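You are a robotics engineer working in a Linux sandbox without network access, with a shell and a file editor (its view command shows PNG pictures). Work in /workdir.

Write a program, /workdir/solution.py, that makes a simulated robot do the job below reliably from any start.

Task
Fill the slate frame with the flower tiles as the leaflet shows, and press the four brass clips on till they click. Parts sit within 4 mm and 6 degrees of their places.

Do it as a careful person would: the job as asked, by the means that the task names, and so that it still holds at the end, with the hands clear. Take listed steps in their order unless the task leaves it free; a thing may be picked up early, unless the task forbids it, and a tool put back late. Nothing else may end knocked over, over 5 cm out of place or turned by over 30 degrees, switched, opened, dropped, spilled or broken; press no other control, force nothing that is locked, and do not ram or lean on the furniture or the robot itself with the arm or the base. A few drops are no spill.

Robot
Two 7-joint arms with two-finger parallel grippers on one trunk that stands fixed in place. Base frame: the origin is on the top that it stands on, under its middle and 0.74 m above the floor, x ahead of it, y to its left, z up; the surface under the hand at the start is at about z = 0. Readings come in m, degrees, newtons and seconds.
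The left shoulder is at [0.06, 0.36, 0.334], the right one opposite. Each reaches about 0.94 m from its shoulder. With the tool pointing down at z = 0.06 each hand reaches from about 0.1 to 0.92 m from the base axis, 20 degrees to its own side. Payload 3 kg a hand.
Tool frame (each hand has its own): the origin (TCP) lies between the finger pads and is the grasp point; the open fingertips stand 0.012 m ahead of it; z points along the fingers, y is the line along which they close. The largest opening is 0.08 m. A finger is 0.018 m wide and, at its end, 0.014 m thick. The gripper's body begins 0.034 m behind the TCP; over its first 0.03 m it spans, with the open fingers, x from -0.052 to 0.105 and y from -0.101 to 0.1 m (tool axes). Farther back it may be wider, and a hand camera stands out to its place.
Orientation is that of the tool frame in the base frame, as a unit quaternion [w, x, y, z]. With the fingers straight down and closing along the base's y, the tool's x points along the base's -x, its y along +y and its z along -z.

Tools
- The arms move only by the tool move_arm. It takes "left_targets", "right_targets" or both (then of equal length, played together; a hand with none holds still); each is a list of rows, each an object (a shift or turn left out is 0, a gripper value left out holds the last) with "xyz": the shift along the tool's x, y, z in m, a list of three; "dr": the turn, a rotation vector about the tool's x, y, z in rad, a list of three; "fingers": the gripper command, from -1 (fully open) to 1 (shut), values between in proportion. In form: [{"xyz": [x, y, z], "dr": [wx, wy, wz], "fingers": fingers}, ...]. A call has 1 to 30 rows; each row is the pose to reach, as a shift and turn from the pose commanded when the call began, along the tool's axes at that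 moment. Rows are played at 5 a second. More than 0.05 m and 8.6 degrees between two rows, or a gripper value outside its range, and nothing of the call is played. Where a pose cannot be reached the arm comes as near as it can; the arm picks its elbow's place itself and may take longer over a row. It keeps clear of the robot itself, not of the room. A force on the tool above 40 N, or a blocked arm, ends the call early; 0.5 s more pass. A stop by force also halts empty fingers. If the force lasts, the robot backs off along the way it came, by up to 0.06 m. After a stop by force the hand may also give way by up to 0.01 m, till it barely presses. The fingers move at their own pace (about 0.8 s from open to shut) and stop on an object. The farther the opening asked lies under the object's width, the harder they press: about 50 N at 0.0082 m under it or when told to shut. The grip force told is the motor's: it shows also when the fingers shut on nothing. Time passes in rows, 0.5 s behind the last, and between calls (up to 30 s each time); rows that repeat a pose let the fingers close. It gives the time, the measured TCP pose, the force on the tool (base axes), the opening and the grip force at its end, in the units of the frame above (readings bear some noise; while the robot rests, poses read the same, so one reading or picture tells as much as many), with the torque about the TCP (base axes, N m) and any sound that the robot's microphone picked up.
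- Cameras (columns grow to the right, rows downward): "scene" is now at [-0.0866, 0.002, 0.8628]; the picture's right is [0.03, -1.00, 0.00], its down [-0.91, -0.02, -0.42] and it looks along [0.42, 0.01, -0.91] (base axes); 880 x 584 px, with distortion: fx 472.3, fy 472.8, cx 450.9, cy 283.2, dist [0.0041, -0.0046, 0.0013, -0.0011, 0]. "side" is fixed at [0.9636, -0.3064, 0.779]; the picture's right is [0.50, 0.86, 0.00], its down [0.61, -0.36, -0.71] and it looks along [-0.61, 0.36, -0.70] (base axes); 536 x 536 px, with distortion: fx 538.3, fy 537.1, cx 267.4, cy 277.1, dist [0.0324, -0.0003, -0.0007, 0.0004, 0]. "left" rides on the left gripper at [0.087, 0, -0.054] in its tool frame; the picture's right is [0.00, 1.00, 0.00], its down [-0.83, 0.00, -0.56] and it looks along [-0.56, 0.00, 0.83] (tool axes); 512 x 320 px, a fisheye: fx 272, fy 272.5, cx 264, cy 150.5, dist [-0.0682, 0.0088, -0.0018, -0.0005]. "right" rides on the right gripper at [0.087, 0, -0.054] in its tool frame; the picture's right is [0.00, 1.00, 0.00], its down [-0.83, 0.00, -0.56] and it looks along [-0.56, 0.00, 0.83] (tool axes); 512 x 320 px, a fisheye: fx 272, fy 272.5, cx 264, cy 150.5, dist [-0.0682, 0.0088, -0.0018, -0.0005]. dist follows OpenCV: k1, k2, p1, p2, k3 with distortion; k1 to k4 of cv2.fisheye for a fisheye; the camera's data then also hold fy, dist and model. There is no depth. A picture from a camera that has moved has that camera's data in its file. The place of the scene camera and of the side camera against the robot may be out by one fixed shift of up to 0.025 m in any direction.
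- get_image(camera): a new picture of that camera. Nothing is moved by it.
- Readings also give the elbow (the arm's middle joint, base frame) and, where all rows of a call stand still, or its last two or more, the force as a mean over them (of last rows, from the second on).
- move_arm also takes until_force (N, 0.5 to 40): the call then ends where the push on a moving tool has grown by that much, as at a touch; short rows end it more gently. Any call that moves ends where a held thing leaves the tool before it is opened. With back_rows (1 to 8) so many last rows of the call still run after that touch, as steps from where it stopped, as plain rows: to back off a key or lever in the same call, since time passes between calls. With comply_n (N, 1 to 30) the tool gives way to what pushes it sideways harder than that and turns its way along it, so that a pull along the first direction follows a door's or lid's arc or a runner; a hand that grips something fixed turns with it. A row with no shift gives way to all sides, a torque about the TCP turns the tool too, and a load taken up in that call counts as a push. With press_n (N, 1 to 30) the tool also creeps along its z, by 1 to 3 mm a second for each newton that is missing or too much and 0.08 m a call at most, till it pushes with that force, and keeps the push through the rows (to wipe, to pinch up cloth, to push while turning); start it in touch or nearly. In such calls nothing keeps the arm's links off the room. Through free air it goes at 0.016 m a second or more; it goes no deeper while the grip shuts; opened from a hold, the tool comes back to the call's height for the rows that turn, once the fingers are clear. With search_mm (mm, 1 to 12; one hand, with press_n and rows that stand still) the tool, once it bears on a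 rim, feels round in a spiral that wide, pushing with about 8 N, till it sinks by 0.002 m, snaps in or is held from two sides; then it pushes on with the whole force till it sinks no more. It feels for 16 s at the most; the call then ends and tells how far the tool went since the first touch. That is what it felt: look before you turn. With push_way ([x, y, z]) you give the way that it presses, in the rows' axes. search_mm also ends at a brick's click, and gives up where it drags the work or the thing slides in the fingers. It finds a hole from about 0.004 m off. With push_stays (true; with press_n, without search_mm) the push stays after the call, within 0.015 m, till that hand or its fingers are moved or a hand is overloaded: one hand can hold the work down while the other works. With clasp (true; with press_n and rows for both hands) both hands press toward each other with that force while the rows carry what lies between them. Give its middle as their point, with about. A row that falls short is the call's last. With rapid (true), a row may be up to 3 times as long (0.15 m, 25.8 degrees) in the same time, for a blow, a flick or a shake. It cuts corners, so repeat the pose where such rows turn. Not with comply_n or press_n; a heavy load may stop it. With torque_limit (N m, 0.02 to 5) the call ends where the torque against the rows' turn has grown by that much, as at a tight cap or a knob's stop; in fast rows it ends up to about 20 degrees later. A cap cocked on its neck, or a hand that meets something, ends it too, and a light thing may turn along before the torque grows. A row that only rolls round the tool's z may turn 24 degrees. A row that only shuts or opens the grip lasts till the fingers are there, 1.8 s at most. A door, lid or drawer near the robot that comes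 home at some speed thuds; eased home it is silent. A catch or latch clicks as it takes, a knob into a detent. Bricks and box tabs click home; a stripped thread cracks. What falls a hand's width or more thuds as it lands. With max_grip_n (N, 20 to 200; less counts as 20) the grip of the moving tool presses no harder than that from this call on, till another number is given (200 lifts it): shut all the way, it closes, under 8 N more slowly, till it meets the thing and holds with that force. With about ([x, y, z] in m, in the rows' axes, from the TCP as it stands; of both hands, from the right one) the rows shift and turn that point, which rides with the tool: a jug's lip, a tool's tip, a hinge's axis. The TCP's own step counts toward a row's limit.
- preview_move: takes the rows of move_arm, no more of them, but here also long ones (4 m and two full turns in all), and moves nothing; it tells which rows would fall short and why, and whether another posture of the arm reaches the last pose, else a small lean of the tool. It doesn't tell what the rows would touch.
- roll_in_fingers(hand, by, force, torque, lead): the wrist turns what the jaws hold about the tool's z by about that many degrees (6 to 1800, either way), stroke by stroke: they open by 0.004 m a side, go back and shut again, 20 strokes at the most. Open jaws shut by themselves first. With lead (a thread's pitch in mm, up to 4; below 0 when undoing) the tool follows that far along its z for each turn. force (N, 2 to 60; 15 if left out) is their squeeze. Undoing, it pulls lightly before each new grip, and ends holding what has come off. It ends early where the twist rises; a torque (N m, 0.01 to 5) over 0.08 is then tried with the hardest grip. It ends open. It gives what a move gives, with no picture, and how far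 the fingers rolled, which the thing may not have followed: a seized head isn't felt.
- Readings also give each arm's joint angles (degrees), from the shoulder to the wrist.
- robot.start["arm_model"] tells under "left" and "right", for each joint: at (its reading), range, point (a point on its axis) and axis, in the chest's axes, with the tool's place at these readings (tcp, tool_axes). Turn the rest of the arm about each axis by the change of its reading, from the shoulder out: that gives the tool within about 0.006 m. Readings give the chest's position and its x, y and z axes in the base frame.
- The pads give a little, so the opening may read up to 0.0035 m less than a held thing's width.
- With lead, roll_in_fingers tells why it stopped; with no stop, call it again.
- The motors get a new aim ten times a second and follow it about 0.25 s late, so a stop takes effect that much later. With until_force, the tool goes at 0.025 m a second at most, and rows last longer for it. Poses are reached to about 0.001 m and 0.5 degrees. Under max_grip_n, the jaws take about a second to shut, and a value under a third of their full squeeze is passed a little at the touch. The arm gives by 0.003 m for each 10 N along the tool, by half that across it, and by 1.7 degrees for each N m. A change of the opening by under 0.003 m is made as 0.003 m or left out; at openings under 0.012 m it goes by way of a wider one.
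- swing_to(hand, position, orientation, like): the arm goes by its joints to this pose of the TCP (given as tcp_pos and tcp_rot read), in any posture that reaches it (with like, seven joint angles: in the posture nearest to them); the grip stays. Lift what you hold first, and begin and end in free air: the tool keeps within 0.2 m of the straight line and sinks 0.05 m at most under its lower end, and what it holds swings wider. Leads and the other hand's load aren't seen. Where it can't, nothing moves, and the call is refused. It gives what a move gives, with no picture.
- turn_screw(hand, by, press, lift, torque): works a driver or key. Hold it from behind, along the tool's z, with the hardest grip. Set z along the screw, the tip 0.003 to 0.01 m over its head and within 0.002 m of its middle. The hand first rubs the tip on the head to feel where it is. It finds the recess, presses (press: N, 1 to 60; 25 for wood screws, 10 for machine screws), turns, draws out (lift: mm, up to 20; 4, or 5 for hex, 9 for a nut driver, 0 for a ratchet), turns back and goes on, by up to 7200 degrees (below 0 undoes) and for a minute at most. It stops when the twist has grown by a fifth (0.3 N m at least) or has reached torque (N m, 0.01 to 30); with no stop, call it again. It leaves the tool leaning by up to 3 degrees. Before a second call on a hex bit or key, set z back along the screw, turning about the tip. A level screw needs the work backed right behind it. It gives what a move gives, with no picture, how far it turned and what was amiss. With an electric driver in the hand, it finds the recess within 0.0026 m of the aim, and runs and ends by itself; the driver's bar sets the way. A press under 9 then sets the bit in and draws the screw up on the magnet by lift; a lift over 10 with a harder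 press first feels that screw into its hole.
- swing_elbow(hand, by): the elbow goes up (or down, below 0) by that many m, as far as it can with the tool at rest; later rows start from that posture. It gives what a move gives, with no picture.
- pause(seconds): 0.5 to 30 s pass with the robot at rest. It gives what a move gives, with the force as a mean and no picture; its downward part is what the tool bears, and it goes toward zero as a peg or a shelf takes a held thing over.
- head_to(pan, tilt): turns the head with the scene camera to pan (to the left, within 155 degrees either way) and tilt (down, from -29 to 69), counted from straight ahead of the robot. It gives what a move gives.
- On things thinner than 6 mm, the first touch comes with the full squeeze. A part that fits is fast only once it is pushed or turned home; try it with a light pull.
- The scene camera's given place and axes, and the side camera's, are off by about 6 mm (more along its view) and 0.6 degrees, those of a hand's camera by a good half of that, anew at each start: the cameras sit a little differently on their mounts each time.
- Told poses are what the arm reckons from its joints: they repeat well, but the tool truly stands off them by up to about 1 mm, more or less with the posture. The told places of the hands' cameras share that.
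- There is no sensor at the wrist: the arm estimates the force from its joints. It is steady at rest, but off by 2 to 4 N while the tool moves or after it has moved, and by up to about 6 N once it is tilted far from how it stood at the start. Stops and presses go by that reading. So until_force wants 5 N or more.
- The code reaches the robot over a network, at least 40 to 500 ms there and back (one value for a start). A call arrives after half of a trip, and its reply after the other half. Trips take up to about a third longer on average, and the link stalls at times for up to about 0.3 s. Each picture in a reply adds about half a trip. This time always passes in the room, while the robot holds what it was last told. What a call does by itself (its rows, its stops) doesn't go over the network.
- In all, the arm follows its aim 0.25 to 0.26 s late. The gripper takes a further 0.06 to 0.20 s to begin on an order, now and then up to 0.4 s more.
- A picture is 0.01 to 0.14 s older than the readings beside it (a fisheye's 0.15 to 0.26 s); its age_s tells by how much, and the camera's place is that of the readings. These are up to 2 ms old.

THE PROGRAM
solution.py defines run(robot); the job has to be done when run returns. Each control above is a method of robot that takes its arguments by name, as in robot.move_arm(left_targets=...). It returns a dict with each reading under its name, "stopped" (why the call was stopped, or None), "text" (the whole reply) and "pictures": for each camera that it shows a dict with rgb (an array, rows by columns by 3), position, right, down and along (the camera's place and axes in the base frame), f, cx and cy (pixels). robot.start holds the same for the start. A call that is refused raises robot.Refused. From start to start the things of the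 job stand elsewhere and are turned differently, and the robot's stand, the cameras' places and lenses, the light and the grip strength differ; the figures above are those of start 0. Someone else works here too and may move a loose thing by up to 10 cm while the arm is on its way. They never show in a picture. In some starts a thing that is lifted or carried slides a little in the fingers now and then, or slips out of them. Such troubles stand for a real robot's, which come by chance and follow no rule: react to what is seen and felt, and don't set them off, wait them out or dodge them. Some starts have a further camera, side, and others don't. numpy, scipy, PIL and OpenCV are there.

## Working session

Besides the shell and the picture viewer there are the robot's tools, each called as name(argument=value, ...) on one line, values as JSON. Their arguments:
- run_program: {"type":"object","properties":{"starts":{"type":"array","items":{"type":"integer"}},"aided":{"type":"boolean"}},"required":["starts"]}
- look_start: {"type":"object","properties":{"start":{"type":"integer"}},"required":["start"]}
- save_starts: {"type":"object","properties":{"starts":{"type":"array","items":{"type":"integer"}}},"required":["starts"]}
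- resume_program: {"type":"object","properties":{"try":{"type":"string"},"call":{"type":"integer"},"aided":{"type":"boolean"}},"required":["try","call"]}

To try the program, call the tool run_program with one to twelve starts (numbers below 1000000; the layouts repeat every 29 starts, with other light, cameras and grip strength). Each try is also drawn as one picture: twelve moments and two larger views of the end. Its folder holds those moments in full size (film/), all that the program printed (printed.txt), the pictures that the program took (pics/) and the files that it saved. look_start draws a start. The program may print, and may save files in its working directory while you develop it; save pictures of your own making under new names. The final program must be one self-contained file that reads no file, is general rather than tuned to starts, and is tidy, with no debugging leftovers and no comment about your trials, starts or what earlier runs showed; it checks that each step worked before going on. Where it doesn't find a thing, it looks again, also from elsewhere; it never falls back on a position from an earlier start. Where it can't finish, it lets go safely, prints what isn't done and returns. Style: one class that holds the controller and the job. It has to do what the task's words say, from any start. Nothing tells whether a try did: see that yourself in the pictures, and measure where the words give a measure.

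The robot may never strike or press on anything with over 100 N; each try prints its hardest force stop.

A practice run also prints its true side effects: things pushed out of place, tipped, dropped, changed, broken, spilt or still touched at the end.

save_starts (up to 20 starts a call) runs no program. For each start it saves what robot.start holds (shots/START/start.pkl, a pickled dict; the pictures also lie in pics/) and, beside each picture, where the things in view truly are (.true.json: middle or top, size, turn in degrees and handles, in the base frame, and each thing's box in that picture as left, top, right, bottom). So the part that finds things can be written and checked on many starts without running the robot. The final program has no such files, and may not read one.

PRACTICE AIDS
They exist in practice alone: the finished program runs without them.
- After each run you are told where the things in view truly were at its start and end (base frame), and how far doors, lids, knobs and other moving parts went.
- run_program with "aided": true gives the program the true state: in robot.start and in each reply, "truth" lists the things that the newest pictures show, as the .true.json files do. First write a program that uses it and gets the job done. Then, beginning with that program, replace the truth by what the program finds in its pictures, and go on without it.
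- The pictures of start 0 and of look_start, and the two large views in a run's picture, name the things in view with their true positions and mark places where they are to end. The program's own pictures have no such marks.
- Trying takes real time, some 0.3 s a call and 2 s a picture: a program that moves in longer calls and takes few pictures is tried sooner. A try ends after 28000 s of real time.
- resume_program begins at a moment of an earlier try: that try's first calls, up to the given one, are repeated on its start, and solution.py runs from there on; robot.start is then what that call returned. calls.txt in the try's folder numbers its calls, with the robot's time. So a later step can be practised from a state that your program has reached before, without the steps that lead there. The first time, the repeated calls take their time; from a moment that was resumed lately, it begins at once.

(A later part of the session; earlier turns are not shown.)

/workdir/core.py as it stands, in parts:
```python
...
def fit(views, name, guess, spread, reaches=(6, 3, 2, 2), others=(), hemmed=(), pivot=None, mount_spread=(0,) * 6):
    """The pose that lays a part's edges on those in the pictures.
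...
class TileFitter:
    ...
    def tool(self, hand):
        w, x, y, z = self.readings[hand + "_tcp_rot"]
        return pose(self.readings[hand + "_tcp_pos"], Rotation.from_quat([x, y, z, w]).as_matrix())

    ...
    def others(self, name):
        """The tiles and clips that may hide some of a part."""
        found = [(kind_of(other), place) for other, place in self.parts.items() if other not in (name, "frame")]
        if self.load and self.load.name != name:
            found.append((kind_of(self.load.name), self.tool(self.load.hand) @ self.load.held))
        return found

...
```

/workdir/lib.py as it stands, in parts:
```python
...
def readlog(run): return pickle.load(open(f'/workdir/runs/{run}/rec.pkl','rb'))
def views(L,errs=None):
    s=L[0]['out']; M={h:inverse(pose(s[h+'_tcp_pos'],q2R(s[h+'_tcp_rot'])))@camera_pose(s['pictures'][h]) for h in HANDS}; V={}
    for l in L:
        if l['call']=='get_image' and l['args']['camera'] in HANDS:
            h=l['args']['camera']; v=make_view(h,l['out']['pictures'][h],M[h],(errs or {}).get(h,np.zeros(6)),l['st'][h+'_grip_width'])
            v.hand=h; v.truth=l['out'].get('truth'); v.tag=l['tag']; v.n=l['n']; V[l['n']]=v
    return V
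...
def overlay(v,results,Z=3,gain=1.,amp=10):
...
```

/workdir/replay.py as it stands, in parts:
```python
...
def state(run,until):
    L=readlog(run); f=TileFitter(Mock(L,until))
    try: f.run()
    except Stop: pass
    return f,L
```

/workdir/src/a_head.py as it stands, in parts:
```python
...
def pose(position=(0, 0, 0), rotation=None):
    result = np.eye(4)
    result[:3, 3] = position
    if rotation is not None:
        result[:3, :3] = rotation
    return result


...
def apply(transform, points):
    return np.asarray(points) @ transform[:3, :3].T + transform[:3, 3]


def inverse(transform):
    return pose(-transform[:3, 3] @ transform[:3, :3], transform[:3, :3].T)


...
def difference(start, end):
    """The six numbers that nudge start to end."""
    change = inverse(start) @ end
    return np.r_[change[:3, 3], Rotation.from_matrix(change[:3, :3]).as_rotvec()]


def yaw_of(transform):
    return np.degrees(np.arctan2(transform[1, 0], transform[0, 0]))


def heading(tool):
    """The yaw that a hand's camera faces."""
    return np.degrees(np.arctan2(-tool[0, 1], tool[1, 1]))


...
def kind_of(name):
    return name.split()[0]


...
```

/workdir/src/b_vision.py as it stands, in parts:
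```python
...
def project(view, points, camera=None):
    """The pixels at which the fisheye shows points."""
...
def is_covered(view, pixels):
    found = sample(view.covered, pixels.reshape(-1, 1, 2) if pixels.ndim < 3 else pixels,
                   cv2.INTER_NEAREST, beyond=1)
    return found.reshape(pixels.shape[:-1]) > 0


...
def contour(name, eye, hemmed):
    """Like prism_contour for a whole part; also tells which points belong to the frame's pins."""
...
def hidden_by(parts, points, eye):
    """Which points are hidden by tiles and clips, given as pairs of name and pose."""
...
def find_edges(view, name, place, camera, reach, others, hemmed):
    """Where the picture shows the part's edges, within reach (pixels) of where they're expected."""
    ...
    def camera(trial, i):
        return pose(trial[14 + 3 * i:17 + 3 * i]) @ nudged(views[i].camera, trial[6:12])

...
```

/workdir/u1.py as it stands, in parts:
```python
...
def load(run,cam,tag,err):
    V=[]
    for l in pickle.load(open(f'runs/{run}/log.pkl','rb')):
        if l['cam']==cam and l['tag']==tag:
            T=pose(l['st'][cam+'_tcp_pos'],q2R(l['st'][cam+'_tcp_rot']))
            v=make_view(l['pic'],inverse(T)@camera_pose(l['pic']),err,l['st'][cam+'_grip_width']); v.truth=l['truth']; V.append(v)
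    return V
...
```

```bash
cd /workdir && cat wrapper.py rec.py diag.py sm.py dbg.py replay.py show.py; ls runs; cat build.sh
```

```text
import sys; sys.path.insert(0,'/workdir')
import importlib, traceback, builtins, time
import core; importlib.reload(core)
from rec import Rec
import diag
def run(robot):
    r=Rec(robot); f=core.TileFitter(r); core.print=lambda *a:(r.say('PRINT',*a),builtins.print(*a))
    diag.attach(f,r)
    try: f.run()
    except Exception: r.say(traceback.format_exc()); print(traceback.format_exc()[-600:])
    finally: r.save()
import pickle,numpy as np
class Rec:
    """records every call; dev only"""
    def __init__(s,robot):
        s.r=robot; s.start=robot.start; s.Refused=robot.Refused; s.log=[]; s.st=dict(robot.start); s.tag=''; s.truth=robot.start.get('truth'); s.txt=open('trace.txt','w'); s.n=0
        s.log.append(dict(call='start',out=dict(robot.start),tag='',n=0))
    def say(s,*a):
        print(*a,file=s.txt,flush=True)
    def __getattr__(s,name):
        def f(**k):
            s.n+=1
            try: o=getattr(s.r,name)(**k)
            except s.Refused as e:
                s.say(s.n,name,'REFUSED',str(e)[:200]); raise
            if o.get('truth'): s.truth=o['truth']
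            if name not in('get_image','preview_move'):
                s.st.update(o)
                h=k.get('hand') or ('left' if 'left_targets' in k else 'right')
                extra=[l for l in o['text'].split('\n') if not l.startswith(('time_s','left_','right_','chest','head','left joints','right joints','truth'))]
                s.say(s.n,o['time_s'],name[:5],h[0],o[h+'_tcp_pos'],'F',o[h+'_contact_force'],'w',o[h+'_grip_width'],o[h+'_grasp_force'],{a:b for a,b in k.items() if a not in('left_targets','right_targets','hand','position','orientation','like')} or '',' | '.join(extra)[:300])
            s.log.append(dict(call=name,args=k,out=o,tag=s.tag,n=s.n,st={a:b for a,b in s.st.items() if a not in('pictures','truth','text','arm_model')}))
            return o
        return f
    def save(s): pickle.dump(s.log,open('rec.pkl','wb'))
"""dev only: logs estimates against the truth"""
import numpy as np, core, time
from core import *
U=np.array([1e3]*3+[57.3]*3)
def true_pose(t):
    n=t['name'].split()[0]
    if n in CELLS:
        mid=(OUTLINES[n].min(0)+OUTLINES[n].max(0))/2
        return level([*t['centre'][:2],t['centre'][2]-t['size'][2]/2],t['yaw'])@pose([*-mid,0])
    return level([*t['centre'][:2],t['centre'][2]-t['size'][2]/2],t['yaw'])
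def err(r,name,p):
    T=[t for t in (r.truth or []) if {'frame':'slate'}.get(name,kind_of(name)) in t['name']]
    if not T: return ''
    t=min(T,key=lambda t:apart(true_pose(t),p)); g=true_pose(t)
    return 'ERR %s dyaw %.1f tilt %.0f/%d'%(((p[:3,3]-g[:3,3])*1e3).round(1),0 if 'clip' in name else (yaw_of(p)-yaw_of(g)+180)%360-180,tilt_of(p),t['tilt'])
def attach(f,r):
    np.set_printoptions(precision=2,suppress=True,linewidth=200)
    fit0=core.fit; last={}
    def fit(*a,**k):
        last['r']=fit0(*a,**k); return last['r']
    core.fit=fit
    def wrap(n,after):
        g=getattr(f,n)
        def h(*a,**k):
            r.tag=n; t=time.process_time()
            try: return g(*a,**k)
            finally:
                try: r.say('#',n,'%.1fs'%(time.process_time()-t),after(*a,**k))
                except Exception as e: r.say('#',n,'diag',repr(e))
        setattr(f,n,h)
    wrap('survey',lambda names:'foot %.3f\n'%f.leaflet[0,3]+'\n'.join('#   %s %s %s'%(n,(f.parts[n][:3,3]*1e3).round(0),err(r,n,f.parts[n])) if n in f.parts else '#   %s MISSING'%n for n in names))
    wrap('calibrate',lambda h:'%s sup %.2f mount %s %s'%(h,last['r'].support,f.mount_errors[h]*U,err(r,'frame',f.parts['frame'])))
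    wrap('follow_frame',lambda v:'sup %.2f doubt %s at %s %.2f %s'%(last['r'].support,(last['r'].doubt*U)[[0,1,5]],f.parts['frame'][:2,3]*1e3,yaw_of(f.parts['frame']),err(r,'frame',f.parts['frame'])))
    wrap('find_again',lambda n,v:'%s lastsup %.2f %s'%(n,last['r'].support,err(r,n,f.parts[n])))
    def ld(*a):
        l=f.load; d=difference(inverse(pose(UP*grip_of(l.name).height,pointing(heading(inverse(l.held))))),l.held)
        return '%s sup %.2f doubt %s held %s head %.1f tilt %.1f %s'%(l.name,last['r'].support,last['r'].doubt*U,l.held[:3,3]*1e3,heading(inverse(l.held)),180-tilt_of(l.held),err(r,l.name,f.tool(l.hand)@l.held))
    wrap('measure_load',ld)
    wrap('plan',lambda n:n); wrap('free_spot',lambda *a:'')
"""python3 sm.py NNN.. : short summary of runs"""
import sys,glob,re
for pre in sys.argv[1:]:
  for d in sorted(glob.glob(f'/workdir/runs/{pre}*')):
    out=[]
    for l in open(d+'/trace.txt'):
        w=l.split()
        if l.startswith('plan'): out.append('\n  '+re.sub(r"[',()]",'',l[5:].strip()).replace('right','R').replace('left','L').replace(' True','').replace('False','stage'))
        elif l.startswith('gap'): out.append(('search ' if 'after' in l else '')+'gap %.1f'%(float(w[-1])*1e3))
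        elif l.startswith('seat'): out.append('seat '+re.sub(r' +',' ',' '.join(w[2:])))
        elif l.startswith(('PRINT','Traceback')) or 'REFUSED' in l or 'Error' in l and 'diag' not in l: out.append('<'+l.strip().replace('PRINT ','')[:110]+'>')
        elif l.startswith('flecks'): out.append('flecks %.3f'%float(w[1]))
    print(d[14:],' '.join(out))
"""python3 dbg.py RUN n n ..: overlays of the last fits made on these pictures -> v/a.png"""
from replay import *
run=sys.argv[1]; ns=list(map(int,sys.argv[2:])); fit0=core.fit; R={}
L=readlog(run); m=Mock(L,max(ns)); f=TileFitter(m); look0=f.look
def look(h):
    v=look0(h); v.n=L[m.i]['n']; R[v.n]=(v,{}); return v
f.look=look
def fit(views,name,*a,**k):
    r=fit0(views,name,*a,**k)
    if hasattr(views[-1],'n'): R[views[-1].n][1][name]=r
    return r
core.fit=fit
try: f.run()
except Stop: pass
I=[]
for n in ns:
    if n not in R: print('no',n,m.i); continue
    v,rs=R[n]; im=overlay(v,rs.values(),2,gain=min(2.5,150/np.percentile(v.rgb,70)),amp=5); cv2.putText(im,str(n),(5,25),0,.8,(255,255,255),2); I.append(im)
if len(I)>1:
    if len(I)%2: I.append(0*I[0])
    I=[np.hstack(I[i:i+2]) for i in range(0,len(I),2)]
cv2.imwrite('v/a.png',np.vstack(I))
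"""replays a recorded run through the current core, as long as the calls match"""
from lib import *
import core
class Stop(Exception): pass
class Mock:
    class Refused(Exception): pass
    def __init__(s,L,until=10**9): s.L=L; s.i=0; s.n=0; s.start=L[0]['out']; s.until=until; s.truth=s.start.get('truth'); s.tag=''
    def say(s,*a): pass
    def __getattr__(s,name):
        def f(**k):
            if s.i+1<len(s.L) and s.L[s.i+1]['n']!=s.n+1: s.n+=1; raise s.Refused()
            s.i+=1; s.n+=1
            if s.i>=len(s.L) or s.L[s.i]['n']>s.until or s.L[s.i]['call']!=name: raise Stop
            return s.L[s.i]['out']
        return f
def state(run,until):
    L=readlog(run); f=TileFitter(Mock(L,until))
    try: f.run()
    except Stop: pass
    return f,L
import sys,pickle,cv2,numpy as np
run=sys.argv[1]; L=pickle.load(open(f'runs/{run}/rec.pkl','rb'))
P={l['n']:l for l in L if l['call']=='get_image'}
if len(sys.argv)==2: print([(n,l['tag']) for n,l in P.items()]); sys.exit()
I=[]
for n in map(int,sys.argv[2:]):
    n=min(P,key=lambda k:abs(k-n)); p=list(P[n]['out']['pictures'].values())[0]
    im=cv2.resize(p['rgb'],(512,320))[:,:,::-1].copy(); cv2.putText(im,f"{n} {P[n]['tag']}",(4,16),0,.5,(255,255,255),1); I.append(im)
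c=min(3,len(I))
while len(I)%c: I.append(0*I[0])
cv2.imwrite('v/a.png',np.vstack([np.hstack(I[i:i+c]) for i in range(0,len(I),c)]))
003_start22
004_start0
005_start0
006_start0
007_start26
007_start7
008_start3
008_start7
009_start0
010_start0
011_start0
012_start0
013_start1
013_start2
013_start24
013_start4
014_start10
014_start13
014_start21
014_start22
014_start27
014_start6
015_start0
016_start2
017_start0
018_start3
019_start2
#!/bin/sh
export LC_ALL=C; cd /workdir && cat src/[a-z]*_*.py > core.py && python3 -c "import core"
```

```bash
cd /workdir && cat lib.py && python3 sm.py 019 && grep -n -A28 "plan pink" runs/019_start2/trace.txt | head -70 | cut -c1-230
```

```text
import pickle,time,sys
from core import *
from dev import q2R
np.set_printoptions(precision=2,suppress=True,linewidth=200)
U=np.array([1e3]*3+[57.3]*3)
def readlog(run): return pickle.load(open(f'/workdir/runs/{run}/rec.pkl','rb'))
def views(L,errs=None):
    s=L[0]['out']; M={h:inverse(pose(s[h+'_tcp_pos'],q2R(s[h+'_tcp_rot'])))@camera_pose(s['pictures'][h]) for h in HANDS}; V={}
    for l in L:
        if l['call']=='get_image' and l['args']['camera'] in HANDS:
            h=l['args']['camera']; v=make_view(h,l['out']['pictures'][h],M[h],(errs or {}).get(h,np.zeros(6)),l['st'][h+'_grip_width'])
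            v.hand=h; v.truth=l['out'].get('truth'); v.tag=l['tag']; v.n=l['n']; V[l['n']]=v
    return V
def true_pose(t):
    n=t['name'].split()[0]
    if n in CELLS:
        mid=(OUTLINES[n].min(0)+OUTLINES[n].max(0))/2
        return level([*t['centre'][:2],t['centre'][2]-t['size'][2]/2],t['yaw'])@pose([*-mid,0])
    return level([*t['centre'][:2],t['centre'][2]-t['size'][2]/2],t['yaw'])
def tru(T,n): return [t for t in T if n in t['name']]
def overlay(v,results,Z=3,gain=1.,amp=10):
    im=cv2.resize(np.clip(v.rgb*gain,0,255).astype('u1'),None,fx=Z,fy=Z,interpolation=cv2.INTER_CUBIC)[:,:,::-1].copy()
    for r in results:
        for i,e in r.edges.items():
            if e.view is v:
                res=((project(v,apply(r.pose,e.local),pose(r.step[14+3*i:17+3*i])@nudged(v.camera,r.mount))-e.pixels)*e.across).sum(1)
                for p,a,b in zip(e.pixels,e.across,res):
                    p=(p+.5)*Z-.5; cv2.circle(im,tuple(np.rint(p).astype(int)),1,(0,255,0),-1); cv2.line(im,tuple(np.rint(p).astype(int)),tuple(np.rint(p+a*b*amp).astype(int)),(0,0,255),1)
    return im
019_start2 flecks -0.064 
  teal R 105 0 gap -0.2 seat 1.0 [-0.5 -0.6 0. 0. 0. 0.3] 
  red L 180 -12 stage <71 swing_to REFUSED it found no way there; nothing moved> <red: the arm found no way to a pose> 
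  red L 210 -12 stage 
  red R 210 0 gap -0.9 seat 0.87 [ 1. 0.5 -0. -0. 0. 0. ] 
  purple R 135 0 gap -1.5 seat 1.0 [ 0.3 -0.9 0. -0. -0. 0.3] 
  orange L 0 0 gap -0.9 seat 0.99 [-2.3 0.6 -0. 0. -0. 0.1] 
  yellow R 255 0 gap 0.1 seat 1.0 [ 0.3 1.1 -0. -0. -0. 0.1] 
  green R 300 60 stage <180 swing_to REFUSED it found no way there; nothing moved> <green: the arm found no way to a pose> 
  green L 330 55 stage 
  green R 135 0 gap -0.5 seat 0.74 [-0.3 -1.8 0. 0. 0. -1.3] 
  pink R 30 -12 stage 
  pink L 90 0 <pink: the frame isn't where it was> 
  pink L 270 0 <pink: the frame isn't where it was> 
  pink L 240 0 <pink: the frame isn't where it was> 
  pink R 75 0 <pink: the frame isn't where it was> 
  pink R 270 0 <pink: the frame isn't where it was> 
  pink R 105 0 <pink: the frame isn't where it was> 
  pink R 285 0 <pink: the frame isn't where it was> <Not done: pink, blue, clip 1, clip 2, clip 3, clip 4>
271:plan pink ('right', 30, -12) False
272-227 359.5 move_ r [0.295, 0.0115, 0.1167] F [-0.5, 0.7, 0.3] w 0.0438 0.1  
273-228 361.8 swing r [0.1826, 0.2376, 0.0875] F [-0.4, -0.6, -0.3] w 0.0438 0.1  
274-# find_again 0.2s pink lastsup 0.96 ERR [ 0.9 -0.6  0.5] dyaw 1.7 tilt 0/0
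275-230 364.2 move_ r [0.1796, 0.2428, 0.0557] F [-1.2, 0.5, 0.1] w 0.0438 0.0 {'until_force': 12} 
276-# find_again 0.0s pink lastsup 0.99 ERR [ 1.  -0.4  0.5] dyaw 0.5 tilt 0/0
277-232 366.6 move_ r [0.1756, 0.2481, 0.024] F [-0.3, -0.2, 0.0] w 0.0438 0.0 {'until_force': 12} 
278-233 368.2 move_ r [0.1756, 0.2481, 0.0242] F [-0.3, -0.2, 0.4] w 0.0278 35.9  
279-# measure_load 0.0s pink sup 0.98 doubt [0.6  0.71 0.   0.   0.   0.37] held [ 3.89 -0.04 23.66] head 29.5 tilt 12.0 ERR [-0.1  0.3  0.7] dyaw 0.5 tilt 0/0
280-235 371.1 move_ r [0.177, 0.2466, 0.097] F [-0.7, 1.2, -0.5] w 0.0278 36.1  
281-# free_spot 0.2s 
282-237 375.2 swing r [0.2978, 0.1513, 0.0969] F [0.2, 0.4, -0.1] w 0.0278 36.2  
283-238 377.3 move_ r [0.297, 0.15, 0.0612] F [-0.5, 0.5, 0.3] w 0.0278 36.1 {'until_force': 9} 
284-239 379.6 move_ r [0.2977, 0.1506, 0.0365] F [0.7, -0.6, 1.8] w 0.0278 35.7 {'until_force': 9} stopped in row 8 (right hand): the force on the tool changed by as much as was asked; the commanded pose now lies on the row's line
285-240 381.0 move_ r [0.2975, 0.1506, 0.0364] F [0.4, -0.3, 1.3] w 0.0358 0.1  
286-241 383.1 move_ r [0.304, 0.162, 0.0998] F [0.1, 0.9, 0.6] w 0.0358 0.1  
287-242 388.4 swing r [0.2597, -0.6802, 0.3003] F [-0.1, 0.7, 0.3] w 0.0358 0.0  
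288-# plan 0.3s pink
289:plan pink ('left', 90, 0) True
290-244 390.0 move_ l [0.2599, 0.6802, 0.3002] F [-0.2, -0.5, 1.4] w 0.0442 0.1  
291-245 393.7 swing l [0.2969, 0.1502, 0.1016] F [-2.1, 0.4, 0.9] w 0.0442 0.1  
292-# find_again 0.2s pink lastsup 1.00 ERR [ 0.1 -0.6  0.5] dyaw -0.6 tilt 0/0
293-247 396.3 move_ l [0.2972, 0.149, 0.0683] F [-1.4, 0.2, 0.7] w 0.0442 0.1 {'until_force': 12} 
294-# find_again 0.1s pink lastsup 1.00 ERR [-0.  -1.1  0.5] dyaw -0.5 tilt 0/0
295-249 398.7 move_ l [0.2971, 0.1479, 0.0357] F [-2.1, -0.4, 1.0] w 0.0442 0.0 {'until_force': 12} 
296-250 400.4 move_ l [0.2971, 0.148, 0.0357] F [-2.6, -0.1, 1.8] w 0.0275 36.1  
297-# measure_load 0.0s pink sup 0.89 doubt [0.19 0.24 0.   0.   0.   0.49] held [ 0.32 -0.7  23.7 ] head 89.5 tilt 0.1 ERR [-0.8 -1.5  0.5] dyaw -0.4 tilt 0/0
298-252 402.9 move_ l [0.2973, 0.1489, 0.0969] F [-0.5, -0.8, 0.1] w 0.0275 36.0  
299-253 403.9 swing l [0.2971, 0.1487, 0.1216] F [-1.1, 0.4, 0.1] w 0.0275 35.5  
300-254 406.8 swing l [0.2938, -0.1512, 0.0958] F [-1.1, 0.9, 0.3] w 0.0275 36.3  
301-# measure_load 0.0s pink sup 0.95 doubt [0.44 0.19 0.46 0.   1.49 0.37] held [ 0.56 -1.02 23.67] head 89.8 tilt 0.3 ERR [ 0.4 -0.6  0.6] dyaw -0.2 tilt 0/0
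302-# follow_frame 0.0s sup 0.66 doubt [0.52 0.27 0.11] at [316.92 -67.53] -90.41 ERR [-3.1  2.5  0.5] dyaw -0.4 tilt 0/0
303-256 409.1 move_ l [0.2912, -0.1436, 0.0649] F [-1.0, 1.4, 1.3] w 0.0275 35.7 {'until_force': 9} 
304-# measure_load 0.0s pink sup 0.92 doubt [0.44 0.21 0.47 0.   1.53 0.34] held [ 1.09 -0.9  23.17] head 89.8 tilt 1.0 ERR [-0.5 -0.9  1.2] dyaw -0.2 tilt 1/0
305-# follow_frame 0.0s sup 0.00 doubt [2.44 1.83 1.29] at [316.92 -67.53] -90.41 ERR [-3.1  2.5  0.5] dyaw -0.4 tilt 0/0
306-PRINT pink: the frame isn't where it was
307-258 410.8 move_ l [0.2914, -0.144, 0.0966] F [-0.9, 0.0, -0.9] w 0.0275 36.3  
308-# free_spot 0.2s 
309-260 412.2 swing l [0.2911, -0.1437, 0.1211] F [-2.2, -1.4, 1.1] w 0.0275 35.2  
310-261 414.3 swing l [0.2968, 0.1333, 0.0966] F [-0.3, -0.6, 0.4] w 0.0275 35.9  
311-262 416.4 move_ l [0.2976, 0.1326, 0.0611] F [-1.2, -0.6, 0.6] w 0.0275 36.3 {'until_force': 9} 
312-263 418.7 move_ l [0.297, 0.132, 0.0357] F [-0.9, -0.1, 0.6] w 0.0275 35.5 {'until_force': 9} stopped in row 8 (left hand): the force on the tool changed by as much as was asked; the commanded pose now lies on the row's line, 
313-264 420.1 move_ l [0.297, 0.132, 0.0357] F [-0.8, -0.1, 1.0] w 0.0355 0.1  
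314-265 422.2 move_ l [0.2966, 0.133, 0.1012] F [-0.4, 0.5, 0.2] w 0.0355 0.1  
315-# plan 0.4s pink
316:plan pink ('left', 270, 0) True
317-267 424.2 move_ l [0.2968, 0.133, 0.101] F [-0.4, 0.5, 0.2] w 0.0435 0.1  
318-268 429.4 swing l [0.2974, 0.1331, 0.1005] F [-2.1, 0.5, 0.5] w 0.0435 0.1  
319-# find_again 0.3s pink lastsup 1.00 ERR [ 0.4 -0.9  0.5] dyaw 0.2 tilt 0/0
320-270 431.9 move_ l [0.2972, 0.1314, 0.0678] F [-1.4, 0.4, 1.0] w 0.0435 0.1 {'until_force': 12} 
321-# find_again 0.1s pink lastsup 1.00 ERR [-0.2 -1.3  0.5] dyaw -0.0 tilt 0/0
322-272 434.3 move_ l [0.2966, 0.1311, 0.0361] F [-0.7, 0.7, 0.7] w 0.0435 0.1 {'until_force': 12} 
323-273 436.0 move_ l [0.296, 0.1311, 0.0361] F [-1.8, 1.4, 1.2] w 0.0275 35.8  
324-# measure_load 0.0s pink sup 0.89 doubt [0.23 0.22 0.   0.   0.   0.56] held [-1.02 -0.58 24.1 ] head -90.6 tilt 0.3 ERR [-1.6  0.   0.5] dyaw 0.6 tilt 0/0
325-275 438.5 move_ l [0.2958, 0.1312, 0.0973] F [-0.2, -0.3, -0.5] w 0.0275 36.0  
326-276 439.6 swing l [0.2957, 0.1311, 0.1228] F [-1.2, 0.0, 0.0] w 0.0275 35.9  
327-277 441.9 swing l [0.2913, -0.1454, 0.096] F [-1.5, 0.7, 1.1] w 0.0275 36.1  
328-# measure_load 0.0s pink sup 0.97 doubt [0.44 0.18 0.49 0.   1.5  0.4 ] held [-0.27 -0.27 24.03] head -90.7 tilt 1.1 ERR [-1.7  0.5  0.5] dyaw 0.7 tilt 1/0
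329-# follow_frame 0.1s sup 0.44 doubt [0.33 0.39 0.2 ] at [316.92 -67.53] -90.41 ERR [-3.1  2.5  0.5] dyaw -0.4 tilt 0/0
330-PRINT pink: the frame isn't where it was
331-279 443.0 move_ l [0.2916, -0.1455, 0.0976] F [-1.6, 0.0, 0.0] w 0.0275 36.2  
332-# free_spot 0.2s 
333-281 444.4 swing l [0.292, -0.1454, 0.123] F [-0.6, -0.5, -0.5] w 0.0275 36.1  
334-282 449.6 swing l [0.2974, 0.1324, 0.0976] F [-1.3, -0.5, 0.8] w 0.0275 36.1  
335-283 451.7 move_ l [0.2972, 0.1328, 0.0611] F [-1.7, 0.8, -0.4] w 0.0275 36.0 {'until_force': 9} 
336-284 454.0 move_ l [0.2971, 0.1323, 0.0362] F [-1.1, -0.1, 1.0] w 0.0275 36.5 {'until_force': 9} stopped in row 8 (left hand): the force on the tool changed by as much as was asked; the commanded pose now lies on the row's line
337-285 455.9 move_ l [0.2972, 0.1322, 0.0361] F [-0.9, -0.2, 1.5] w 0.0355 0.1  
338-286 458.0 move_ l [0.2973, 0.1329, 0.1016] F [-1.9, -0.8, 0.9] w 0.0355 0.1  
339-# plan 0.2s pink
340:plan pink ('left', 240, 0) True
```

```bash
cd /workdir && time python3 dbg.py 019_start2 255 257
```

```text
red: the arm found no way to a pose
green: the arm found no way to a pose
pink: the frame isn't where it was
real	0m20.373s
user	0m20.162s
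sys	0m0.475s
```

View /workdir/v/a.png

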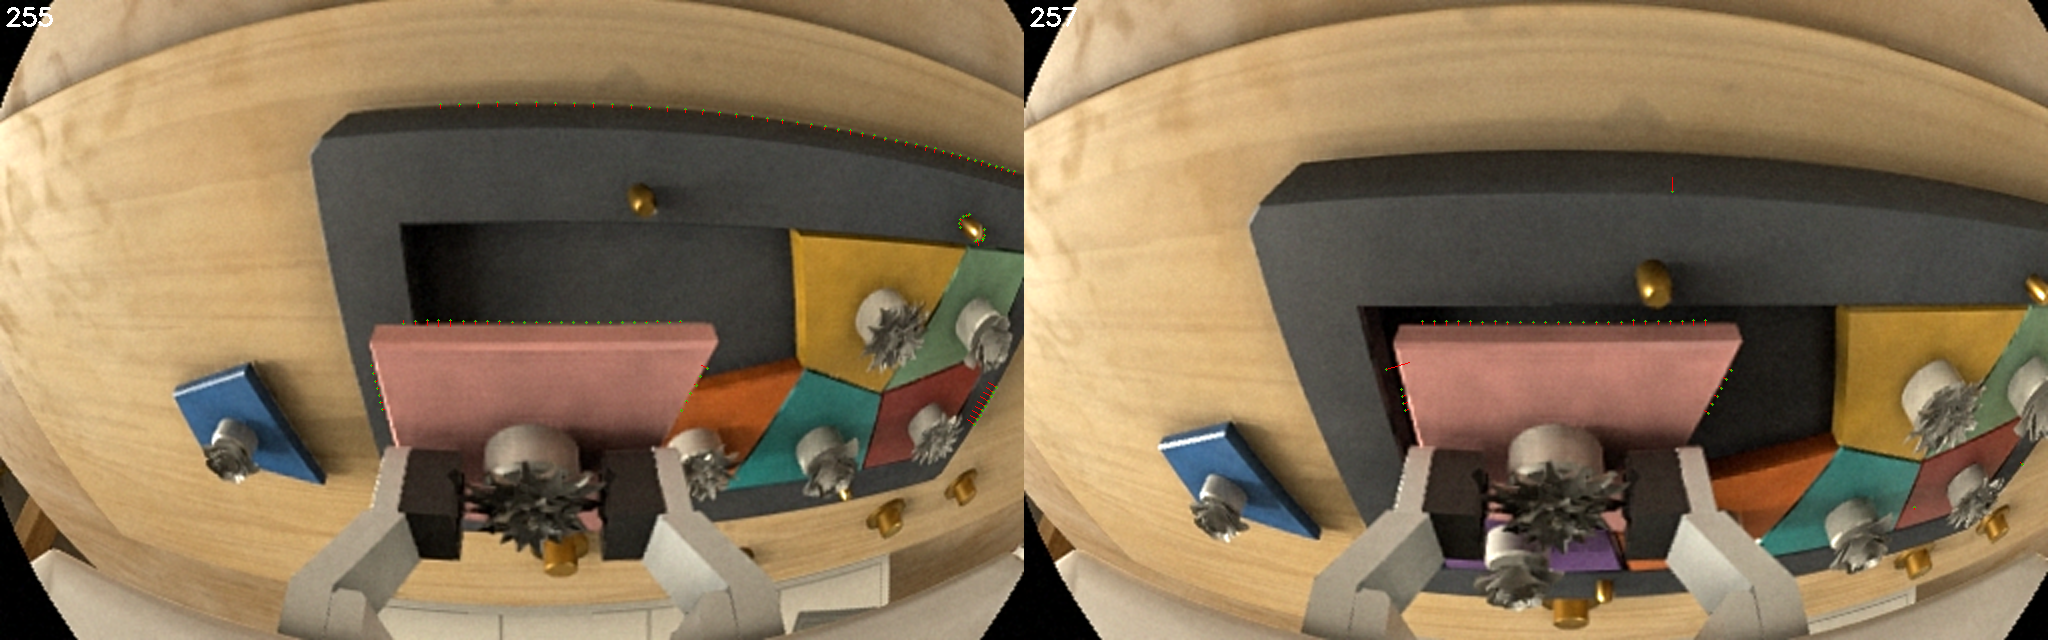

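```bash
cd /workdir && cat > x1.py <<'E'
from replay import *
f,L=state('019_start2',254)
pickle.dump(dict(parts=f.parts,load=f.load,me=f.mount_errors,fitted=f.fitted),open('/tmp/s.pkl','wb'))
V=views(L,f.mount_errors); v=V[255]
fr=f.parts['frame']; print(fr[:3,3],yaw_of(fr),v.camera[:3,3])
eye=v.camera[:3,3]
local,normals,vague,on_pin=contour('frame',apply(inverse(fr),eye),())
pts=apply(fr,local); px=project(v,pts)
s=lambda m:''.join('X' if a else '.' for a in m[:176])
print('cov',s(is_covered(v,px)))
for n,p in f.others('frame'):
    h=hidden_by([(n,p)],pts,eye)
    if h.any(): print(n[:3],s(h),p[:3,3])
e=find_edges(v,'frame',fr,v.camera,5,f.others('frame'),())
print(e.expected,len(e.local))
print(px[:176:4].round(0).T)
E
python3 x1.py
```

```text
red: the arm found no way to a pose
green: the arm found no way to a pose
[ 0.32 -0.07  0.01] -89.96287902741268 [ 0.21 -0.15  0.15]
cov .....................................................................XXXXXXXXXXXXXXXXXXXXX........XXXXXXXXXXXXXXXXXXX.........................................XXXXXXXXXXXXXXXXXX
tea .....................................................................................................................XXXXXX..................................................... [ 0.35 -0.04  0.03]
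red ....................................................................................................................................XXXXXXXX.................................... [0.35 0.01 0.03]
pur ...........................................................................................XXXXXX............................................................................... [ 0.35 -0.15  0.03]
ora ..........................................................................................................XXX................................................................... [ 0.35 -0.1   0.03]
gre ......................................................................................................................................................XXXXXXXXXXX............... [0.29 0.01 0.03]
pin ........................................................................................XXXXXXXXXXXXX........................................................................... [ 0.29 -0.15  0.07]
88 113
[[507. 494. 479. 461. 440. 415. 386. 353. 316. 277. 238. 161. 165. 169. 174. 178. 182. 186. 190. 193. 197. 200. 230. 255. 281. 306. 330. 353. 375. 395. 414. 430. 446. 474. 479. 485. 490. 496. 501.
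  507. 512. 517. 522. 527.]
 [ 86.  82.  78.  74.  69.  65.  61.  57.  55.  54.  55.  97. 119. 139. 158. 175. 191. 205. 218. 229. 239. 249. 264. 265. 265. 264. 262. 260. 257. 254. 250. 247. 243. 230. 222. 213. 204. 194. 184.
  174. 162. 151. 138. 126.]]
```

```bash
cd /workdir && grep -n "calibrate\|follow_frame" runs/019_start2/trace.txt | cut -c1-200 | head -30; cat > x2.py <<'E'
from replay import *
S=pickle.load(open('/tmp/s.pkl','rb')); L=readlog('019_start2')
V=views(L,S['me']); I=[]
for n in (255,257):
    v=V[n]; fr=S['parts']['frame']
    oth=[(kind_of(k),p) for k,p in S['parts'].items() if k!='frame']+[('pink',v.tool@S['load'].held)]
    for re in ((5,),(5,3),(5,3,2,2)):
        r=fit([v],'frame',fr,(.002,.002,0,0,0,.01),re,oth); print(n,re,r.support,r.step[:6]*U,r.step[12:14])
    r=fit([v],'frame',fr,(.002,.002,.002,.01,.01,.01),(5,3,2,2),oth); print('free',r.support,r.step[:6]*U,r.step[12:14])
    r=fit([v],'frame',fr,(1e-6,)*6,(6,),oth); I.append(overlay(v,[r],2,amp=5))
cv2.imwrite('v/a.png',np.hstack(I))
E
python3 x2.py
```

```text
27:# calibrate 0.4s left sup 1.00 mount [-0.04  0.36 -2.02 -0.45 -0.24 -0.11] ERR [-0.1 -0.5  0.5] dyaw 179.8 tilt 0/0
34:# calibrate 0.4s right sup 1.00 mount [-2.32  0.07  2.78  0.03 -0.13 -0.02] ERR [ 0.8 -0.1  0.5] dyaw 179.9 tilt 0/0
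70:# follow_frame 0.0s sup 1.00 doubt [0.14 0.16 0.1 ] at [320.94 -70.02] -89.94 ERR [ 0.9 -0.   0.5] dyaw 0.1 tilt 0/0
73:# follow_frame 0.0s sup 0.87 doubt [0.19 0.18 0.12] at [320.81 -70.06] -89.94 ERR [ 0.8 -0.1  0.5] dyaw 0.1 tilt 0/0
79:# follow_frame 0.0s sup 1.00 doubt [0.14 0.16 0.1 ] at [320.93 -69.73] -89.97 ERR [0.9 0.3 0.5] dyaw 0.0 tilt 0/0
118:# follow_frame 0.0s sup 0.94 doubt [0.21 0.18 0.15] at [320.57 -70.13] -90.00 ERR [ 0.6 -0.1  0.5] dyaw 0.0 tilt 0/0
121:# follow_frame 0.0s sup 0.93 doubt [0.24 0.19 0.16] at [320.49 -70.38] -90.10 ERR [ 0.5 -0.4  0.5] dyaw -0.1 tilt 0/0
127:# follow_frame 0.0s sup 1.00 doubt [0.17 0.15 0.12] at [320.74 -70.27] -90.05 ERR [ 0.7 -0.3  0.5] dyaw -0.0 tilt 0/0
142:# follow_frame 0.0s sup 0.97 doubt [0.13 0.17 0.1 ] at [320.91 -70.02] -90.40 ERR [ 0.9 -0.   0.5] dyaw -0.4 tilt 0/0
145:# follow_frame 0.0s sup 1.00 doubt [0.11 0.18 0.12] at [320.54 -69.53] -89.99 ERR [0.5 0.5 0.5] dyaw 0.0 tilt 0/0
151:# follow_frame 0.0s sup 0.98 doubt [0.13 0.14 0.1 ] at [320.85 -69.53] -89.99 ERR [0.8 0.5 0.5] dyaw 0.0 tilt 0/0
167:# follow_frame 0.0s sup 1.00 doubt [0.18 0.1  0.1 ] at [319.78 -70.68] -90.25 ERR [-0.2 -0.7  0.5] dyaw -0.3 tilt 0/0
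170:# follow_frame 0.0s sup 1.00 doubt [0.16 0.1  0.09] at [320.11 -70.63] -90.32 ERR [ 0.1 -0.6  0.5] dyaw -0.3 tilt 0/0
176:# follow_frame 0.0s sup 0.84 doubt [0.2 0.1 0.1] at [320.09 -70.81] -90.31 ERR [ 0.1 -0.8  0.5] dyaw -0.3 tilt 0/0
193:# follow_frame 0.0s sup 1.00 doubt [0.13 0.16 0.1 ] at [320.47 -70.11] -90.12 ERR [ 0.5 -0.1  0.5] dyaw -0.1 tilt 0/0
196:# follow_frame 0.0s sup 1.00 doubt [0.2  0.17 0.13] at [320.5  -70.18] -90.07 ERR [ 0.5 -0.2  0.5] dyaw -0.1 tilt 0/0
202:# follow_frame 0.0s sup 1.00 doubt [0.13 0.16 0.1 ] at [320.11 -69.96] -90.13 ERR [0.1 0.  0.5] dyaw -0.1 tilt 0/0
259:# follow_frame 0.0s sup 1.00 doubt [0.21 0.15 0.13] at [320.47 -70.05] -90.01 ERR [ 0.5 -0.1  0.5] dyaw -0.0 tilt 0/0
262:# follow_frame 0.0s sup 0.97 doubt [0.23 0.19 0.17] at [320.28 -70.21] -89.97 ERR [ 0.3 -0.2  0.5] dyaw 0.0 tilt 0/0
268:# follow_frame 0.0s sup 1.00 doubt [0.18 0.15 0.12] at [320.3  -69.86] -89.96 ERR [0.3 0.1 0.5] dyaw 0.0 tilt 0/0
302:# follow_frame 0.0s sup 0.66 doubt [0.52 0.27 0.11] at [316.92 -67.53] -90.41 ERR [-3.1  2.5  0.5] dyaw -0.4 tilt 0/0
305:# follow_frame 0.0s sup 0.00 doubt [2.44 1.83 1.29] at [316.92 -67.53] -90.41 ERR [-3.1  2.5  0.5] dyaw -0.4 tilt 0/0
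329:# follow_frame 0.1s sup 0.44 doubt [0.33 0.39 0.2 ] at [316.92 -67.53] -90.41 ERR [-3.1  2.5  0.5] dyaw -0.4 tilt 0/0
353:# follow_frame 0.1s sup 0.46 doubt [0.27 0.42 0.16] at [312.91 -72.82] -90.59 ERR [-7.1 -2.8  0.5] dyaw -0.6 tilt 0/0
356:# follow_frame 0.0s sup 0.00 doubt [8.   8.   2.29] at [312.91 -72.82] -90.59 ERR [-7.1 -2.8  0.5] dyaw -0.6 tilt 0/0
379:# follow_frame 0.0s sup 0.00 doubt [8.   8.   2.29] at [312.91 -72.82] -90.59 ERR [-7.1 -2.8  0.5] dyaw -0.6 tilt 0/0
401:# follow_frame 0.0s sup 0.00 doubt [8.   8.   2.29] at [312.91 -72.82] -90.59 ERR [-7.1 -2.8  0.5] dyaw -0.6 tilt 0/0
423:# follow_frame 0.0s sup 0.00 doubt [8.   8.   2.29] at [312.91 -72.82] -90.59 ERR [-7.1 -2.8  0.5] dyaw -0.6 tilt 0/0
445:# follow_frame 0.0s sup 0.00 doubt [8.   8.   2.29] at [312.91 -72.82] -90.59 ERR [-7.1 -2.8  0.5] dyaw -0.6 tilt 0/0
255 (5,) 0.4 [-0.69 -1.82  0.    0.    0.    0.02] [ 1.84 -0.2 ]
255 (5, 3) 0.47368421052631576 [-2.61 -3.07  0.    0.    0.   -0.16] [ 0.74 -0.11]
255 (5, 3, 2, 2) 0.6621621621621622 [-2.36 -3.44  0.    0.    0.   -0.46] [0.57 0.08]
free 1.0 [ 4.04 -4.73  4.69  0.37  0.27 -0.38] [ 0.24 -0.31]
257 (5,) 0.23684210526315788 [ 0.73 -1.3   0.    0.    0.    0.62] [ 1.51 -0.36]
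257 (5, 3) 0.17567567567567569 [ 0.55 -2.    0.    0.    0.    0.48] [ 0.8  -0.49]
257 (5, 3, 2, 2) 0.26666666666666666 [ 0.88 -2.82  0.    0.    0.    0.27] [ 0.45 -0.32]
free 0.6753246753246753 [ 2.46 -4.05  2.77  0.63  0.34 -0.12] [ 0.21 -0.36]
```

View /workdir/v/a.png

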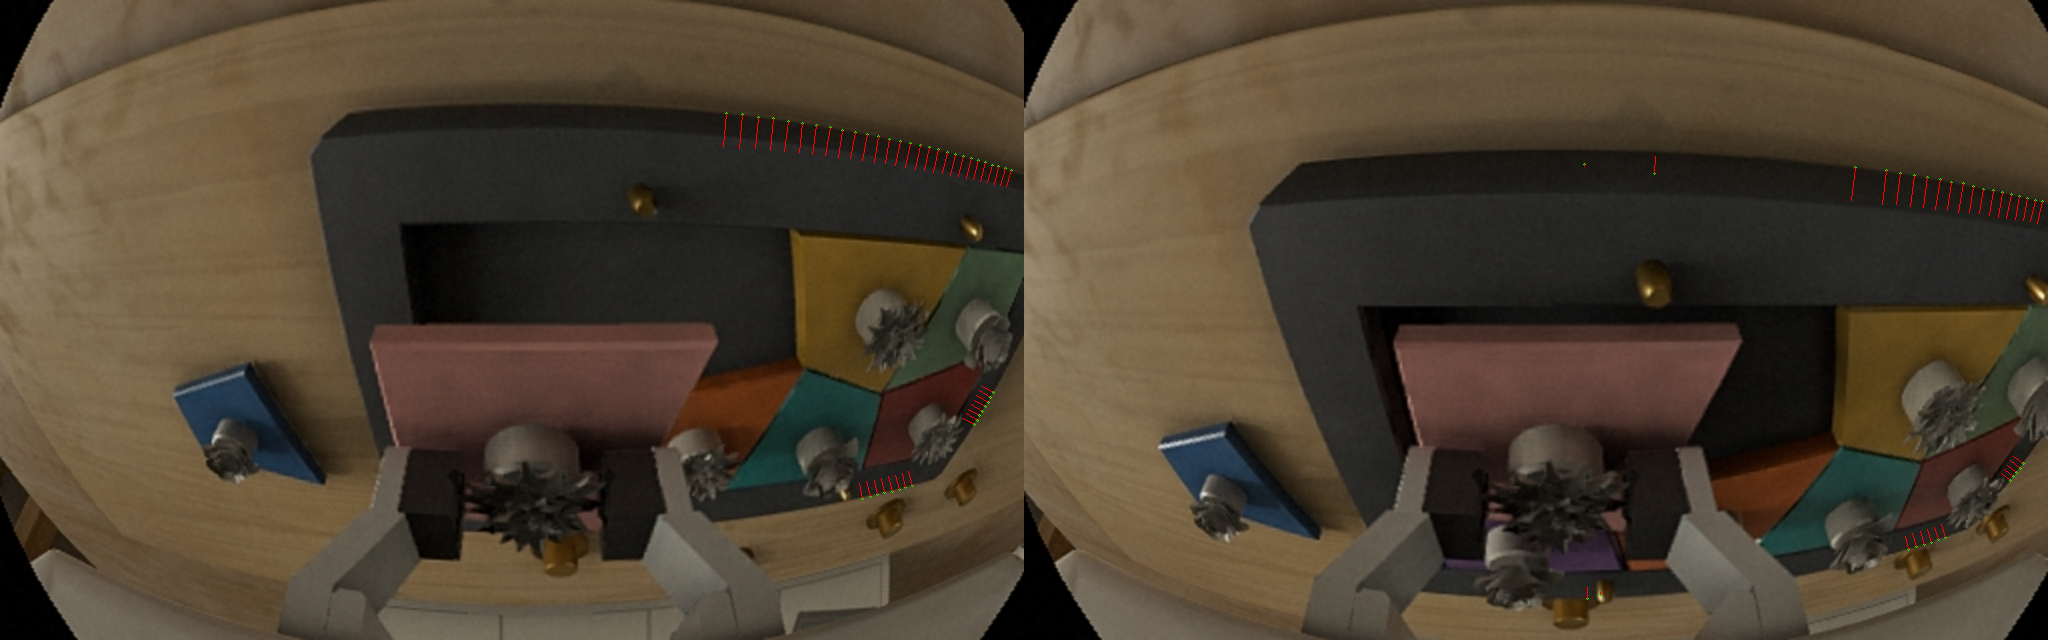

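```bash
cd /workdir && cat > x3.py <<'E'
from replay import *
S=pickle.load(open('/tmp/s.pkl','rb')); L=readlog('019_start2')
V=views(L,S['me']); D={l['n']:l for l in L}
fr=S['parts']['frame']
for n,v in V.items():
    if n<240 and not (v.hand=='left' and 110<n<140): continue
    l=D[n]; st=l['st']; h=v.hand; T=pose(st[h+'_tcp_pos'],q2R(st[h+'_tcp_rot']))
    oth=[(kind_of(k),p) for k,p in S['parts'].items() if k!='frame']
    r=fit([v],'frame',fr,(.005,.005,.005,.01,.01,.01),(14,8,5,3,2,2),oth)
    print(n,h[0],T[:3,3],'hd %.0f'%heading(T),'d',(difference(T,v.tool)*U)[:3],'age',l['out']['pictures'][h].get('age_s'),'sup %.2f'%r.support,(r.pose[:3,3]-fr[:3,3])*1e3,(r.step[3:6]*57.3),[t['centre'] for t in v.truth if 'slate' in t['name']])
    if n>330: break
E
python3 x3.py
```

```text
131 l [ 0.17 -0.03  0.09] hd -56 d [-0.14  1.09 -0.61] age 0.224 sup 0.99 [-6.11  3.85  4.52] [ 0.08  0.05 -0.21] [[0.32, -0.07, 0.028]]
133 l [ 0.17 -0.03  0.06] hd -56 d [ 0.03  0.84 -0.11] age 0.196 sup 1.00 [-3.82  3.92  1.86] [ 0.28  0.23 -0.09] [[0.32, -0.07, 0.028]]
136 l [ 0.17 -0.03  0.02] hd -56 d [-0.01  0.7   0.27] age 0.222 sup 1.00 [-0.31  0.   -0.59] [ 0.01  0.02 -0.01] [[0.32, -0.07, 0.028]]
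139 l [ 0.35 -0.1   0.1 ] hd -90 d [0.02 0.67 0.12] age 0.21 sup 0.94 [0.71 1.79 5.48] [ 0.21 -0.01 -0.31] [[0.32, -0.07, 0.028]]
246 l [0.3  0.15 0.1 ] hd -60 d [ 0.07  0.86 -0.06] age 0.207 sup 0.95 [-2.7   7.13  3.9 ] [ 0.37  0.16 -0.  ] [[0.32, -0.07, 0.028]]
248 l [0.3  0.15 0.07] hd -60 d [-0.02  0.34 -0.01] age 0.203 sup 0.26 [ 3.67  6.04 -2.51] [ 0.12 -0.11 -0.12] [[0.32, -0.07, 0.028]]
251 l [0.3  0.15 0.04] hd -60 d [-0.2   0.82 -0.14] age 0.192 sup 0.69 [-0.    1.74 -3.53] [ 0.   -0.11 -0.  ] [[0.32, -0.07, 0.028]]
255 l [ 0.29 -0.15  0.1 ] hd -0 d [ 0.43  0.15 -0.15] age 0.221 sup 1.00 [-5.07 -3.95  5.49] [ 0.64  0.16 -0.35] [[0.32, -0.07, 0.028]]
257 l [ 0.29 -0.14  0.06] hd -0 d [ 0.09 -0.01 -0.07] age 0.196 sup 0.99 [-4.76 -3.95  4.06] [ 0.41  0.22 -0.15] [[0.32, -0.07, 0.028]]
269 l [0.3  0.13 0.1 ] hd -150 d [ 0.44  1.48 -0.2 ] age 0.213 sup 0.90 [1.17 9.16 3.7 ] [ 0.07 -0.25 -0.62] [[0.32, -0.07, 0.028]]
271 l [0.3  0.13 0.07] hd -150 d [ 0.51  1.37 -0.25] age 0.221 sup 0.56 [ 3.51  3.68 -2.42] [ 0.02 -0.1  -0.07] [[0.32, -0.07, 0.028]]
274 l [0.3  0.13 0.04] hd -150 d [0.4 1.5 0. ] age 0.198 sup 0.71 [-0.    1.62 -2.32] [ 0.   -0.07 -0.  ] [[0.32, -0.07, 0.028]]
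278 l [ 0.29 -0.15  0.1 ] hd 179 d [ 1.18  1.53 -0.23] age 0.193 sup 0.91 [ 1.52 -4.06  5.09] [-0.25 -0.02 -0.35] [[0.32, -0.07, 0.028]]
290 l [0.3  0.13 0.1 ] hd 0 d [ 0.37  0.06 -0.05] age 0.208 sup 0.77 [-6.33 10.19  6.01] [-0.27  0.18 -0.23] [[0.32, -0.07, 0.028]]
292 l [0.3  0.13 0.07] hd 0 d [0.12 0.26 0.03] age 0.217 sup 0.66 [-6.45  8.94  3.86] [-0.02  0.05 -0.31] [[0.32, -0.07, 0.028]]
295 l [0.3  0.13 0.04] hd 0 d [0.41 0.15 0.02] age 0.204 sup 0.41 [ 0.11  3.9  -3.29] [ 0.12 -0.1  -0.15] [[0.32, -0.07, 0.028]]
299 l [ 0.29 -0.14  0.1 ] hd 150 d [ 1.21  0.94 -0.21] age 0.204 sup 0.88 [ 2.04 -5.45  4.53] [-0.23 -0.01 -0.26] [[0.32, -0.07, 0.028]]
301 l [ 0.29 -0.13  0.07] hd 150 d [ 1.3   0.89 -0.17] age 0.196 sup 1.00 [ 2.08 -5.02  3.87] [-0.45 -0.05 -0.41] [[0.32, -0.07, 0.028]]
313 r [0.34 0.13 0.1 ] hd -135 d [ 0.24 -0.18  0.42] age 0.197 sup 0.53 [-1.59  4.63  0.93] [-0.11 -0.1   0.  ] [[0.32, -0.07, 0.028]]
315 r [0.34 0.13 0.07] hd -135 d [-0.03  0.    0.23] age 0.172 sup 0.25 [0.66 6.58 1.22] [-0.64 -0.29  0.54] [[0.32, -0.07, 0.028]]
318 r [0.34 0.13 0.04] hd -135 d [-0.21 -0.06  0.37] age 0.185 sup 0.07 [ 0.03  3.09 -5.09] [ 0.03 -0.15 -0.02] [[0.32, -0.07, 0.028]]
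321 r [ 0.29 -0.13  0.1 ] hd -16 d [-0.1  -0.06  0.3 ] age 0.192 sup 0.99 [-4.27 -1.75  4.74] [ 0.59  0.02 -0.04] [[0.32, -0.07, 0.028]]
332 r [0.34 0.13 0.1 ] hd -120 d [-0.01 -0.14 -0.02] age 0.197 sup 0.99 [2.52 8.5  4.81] [-0.06  0.02 -0.24] [[0.32, -0.07, 0.028]]
```

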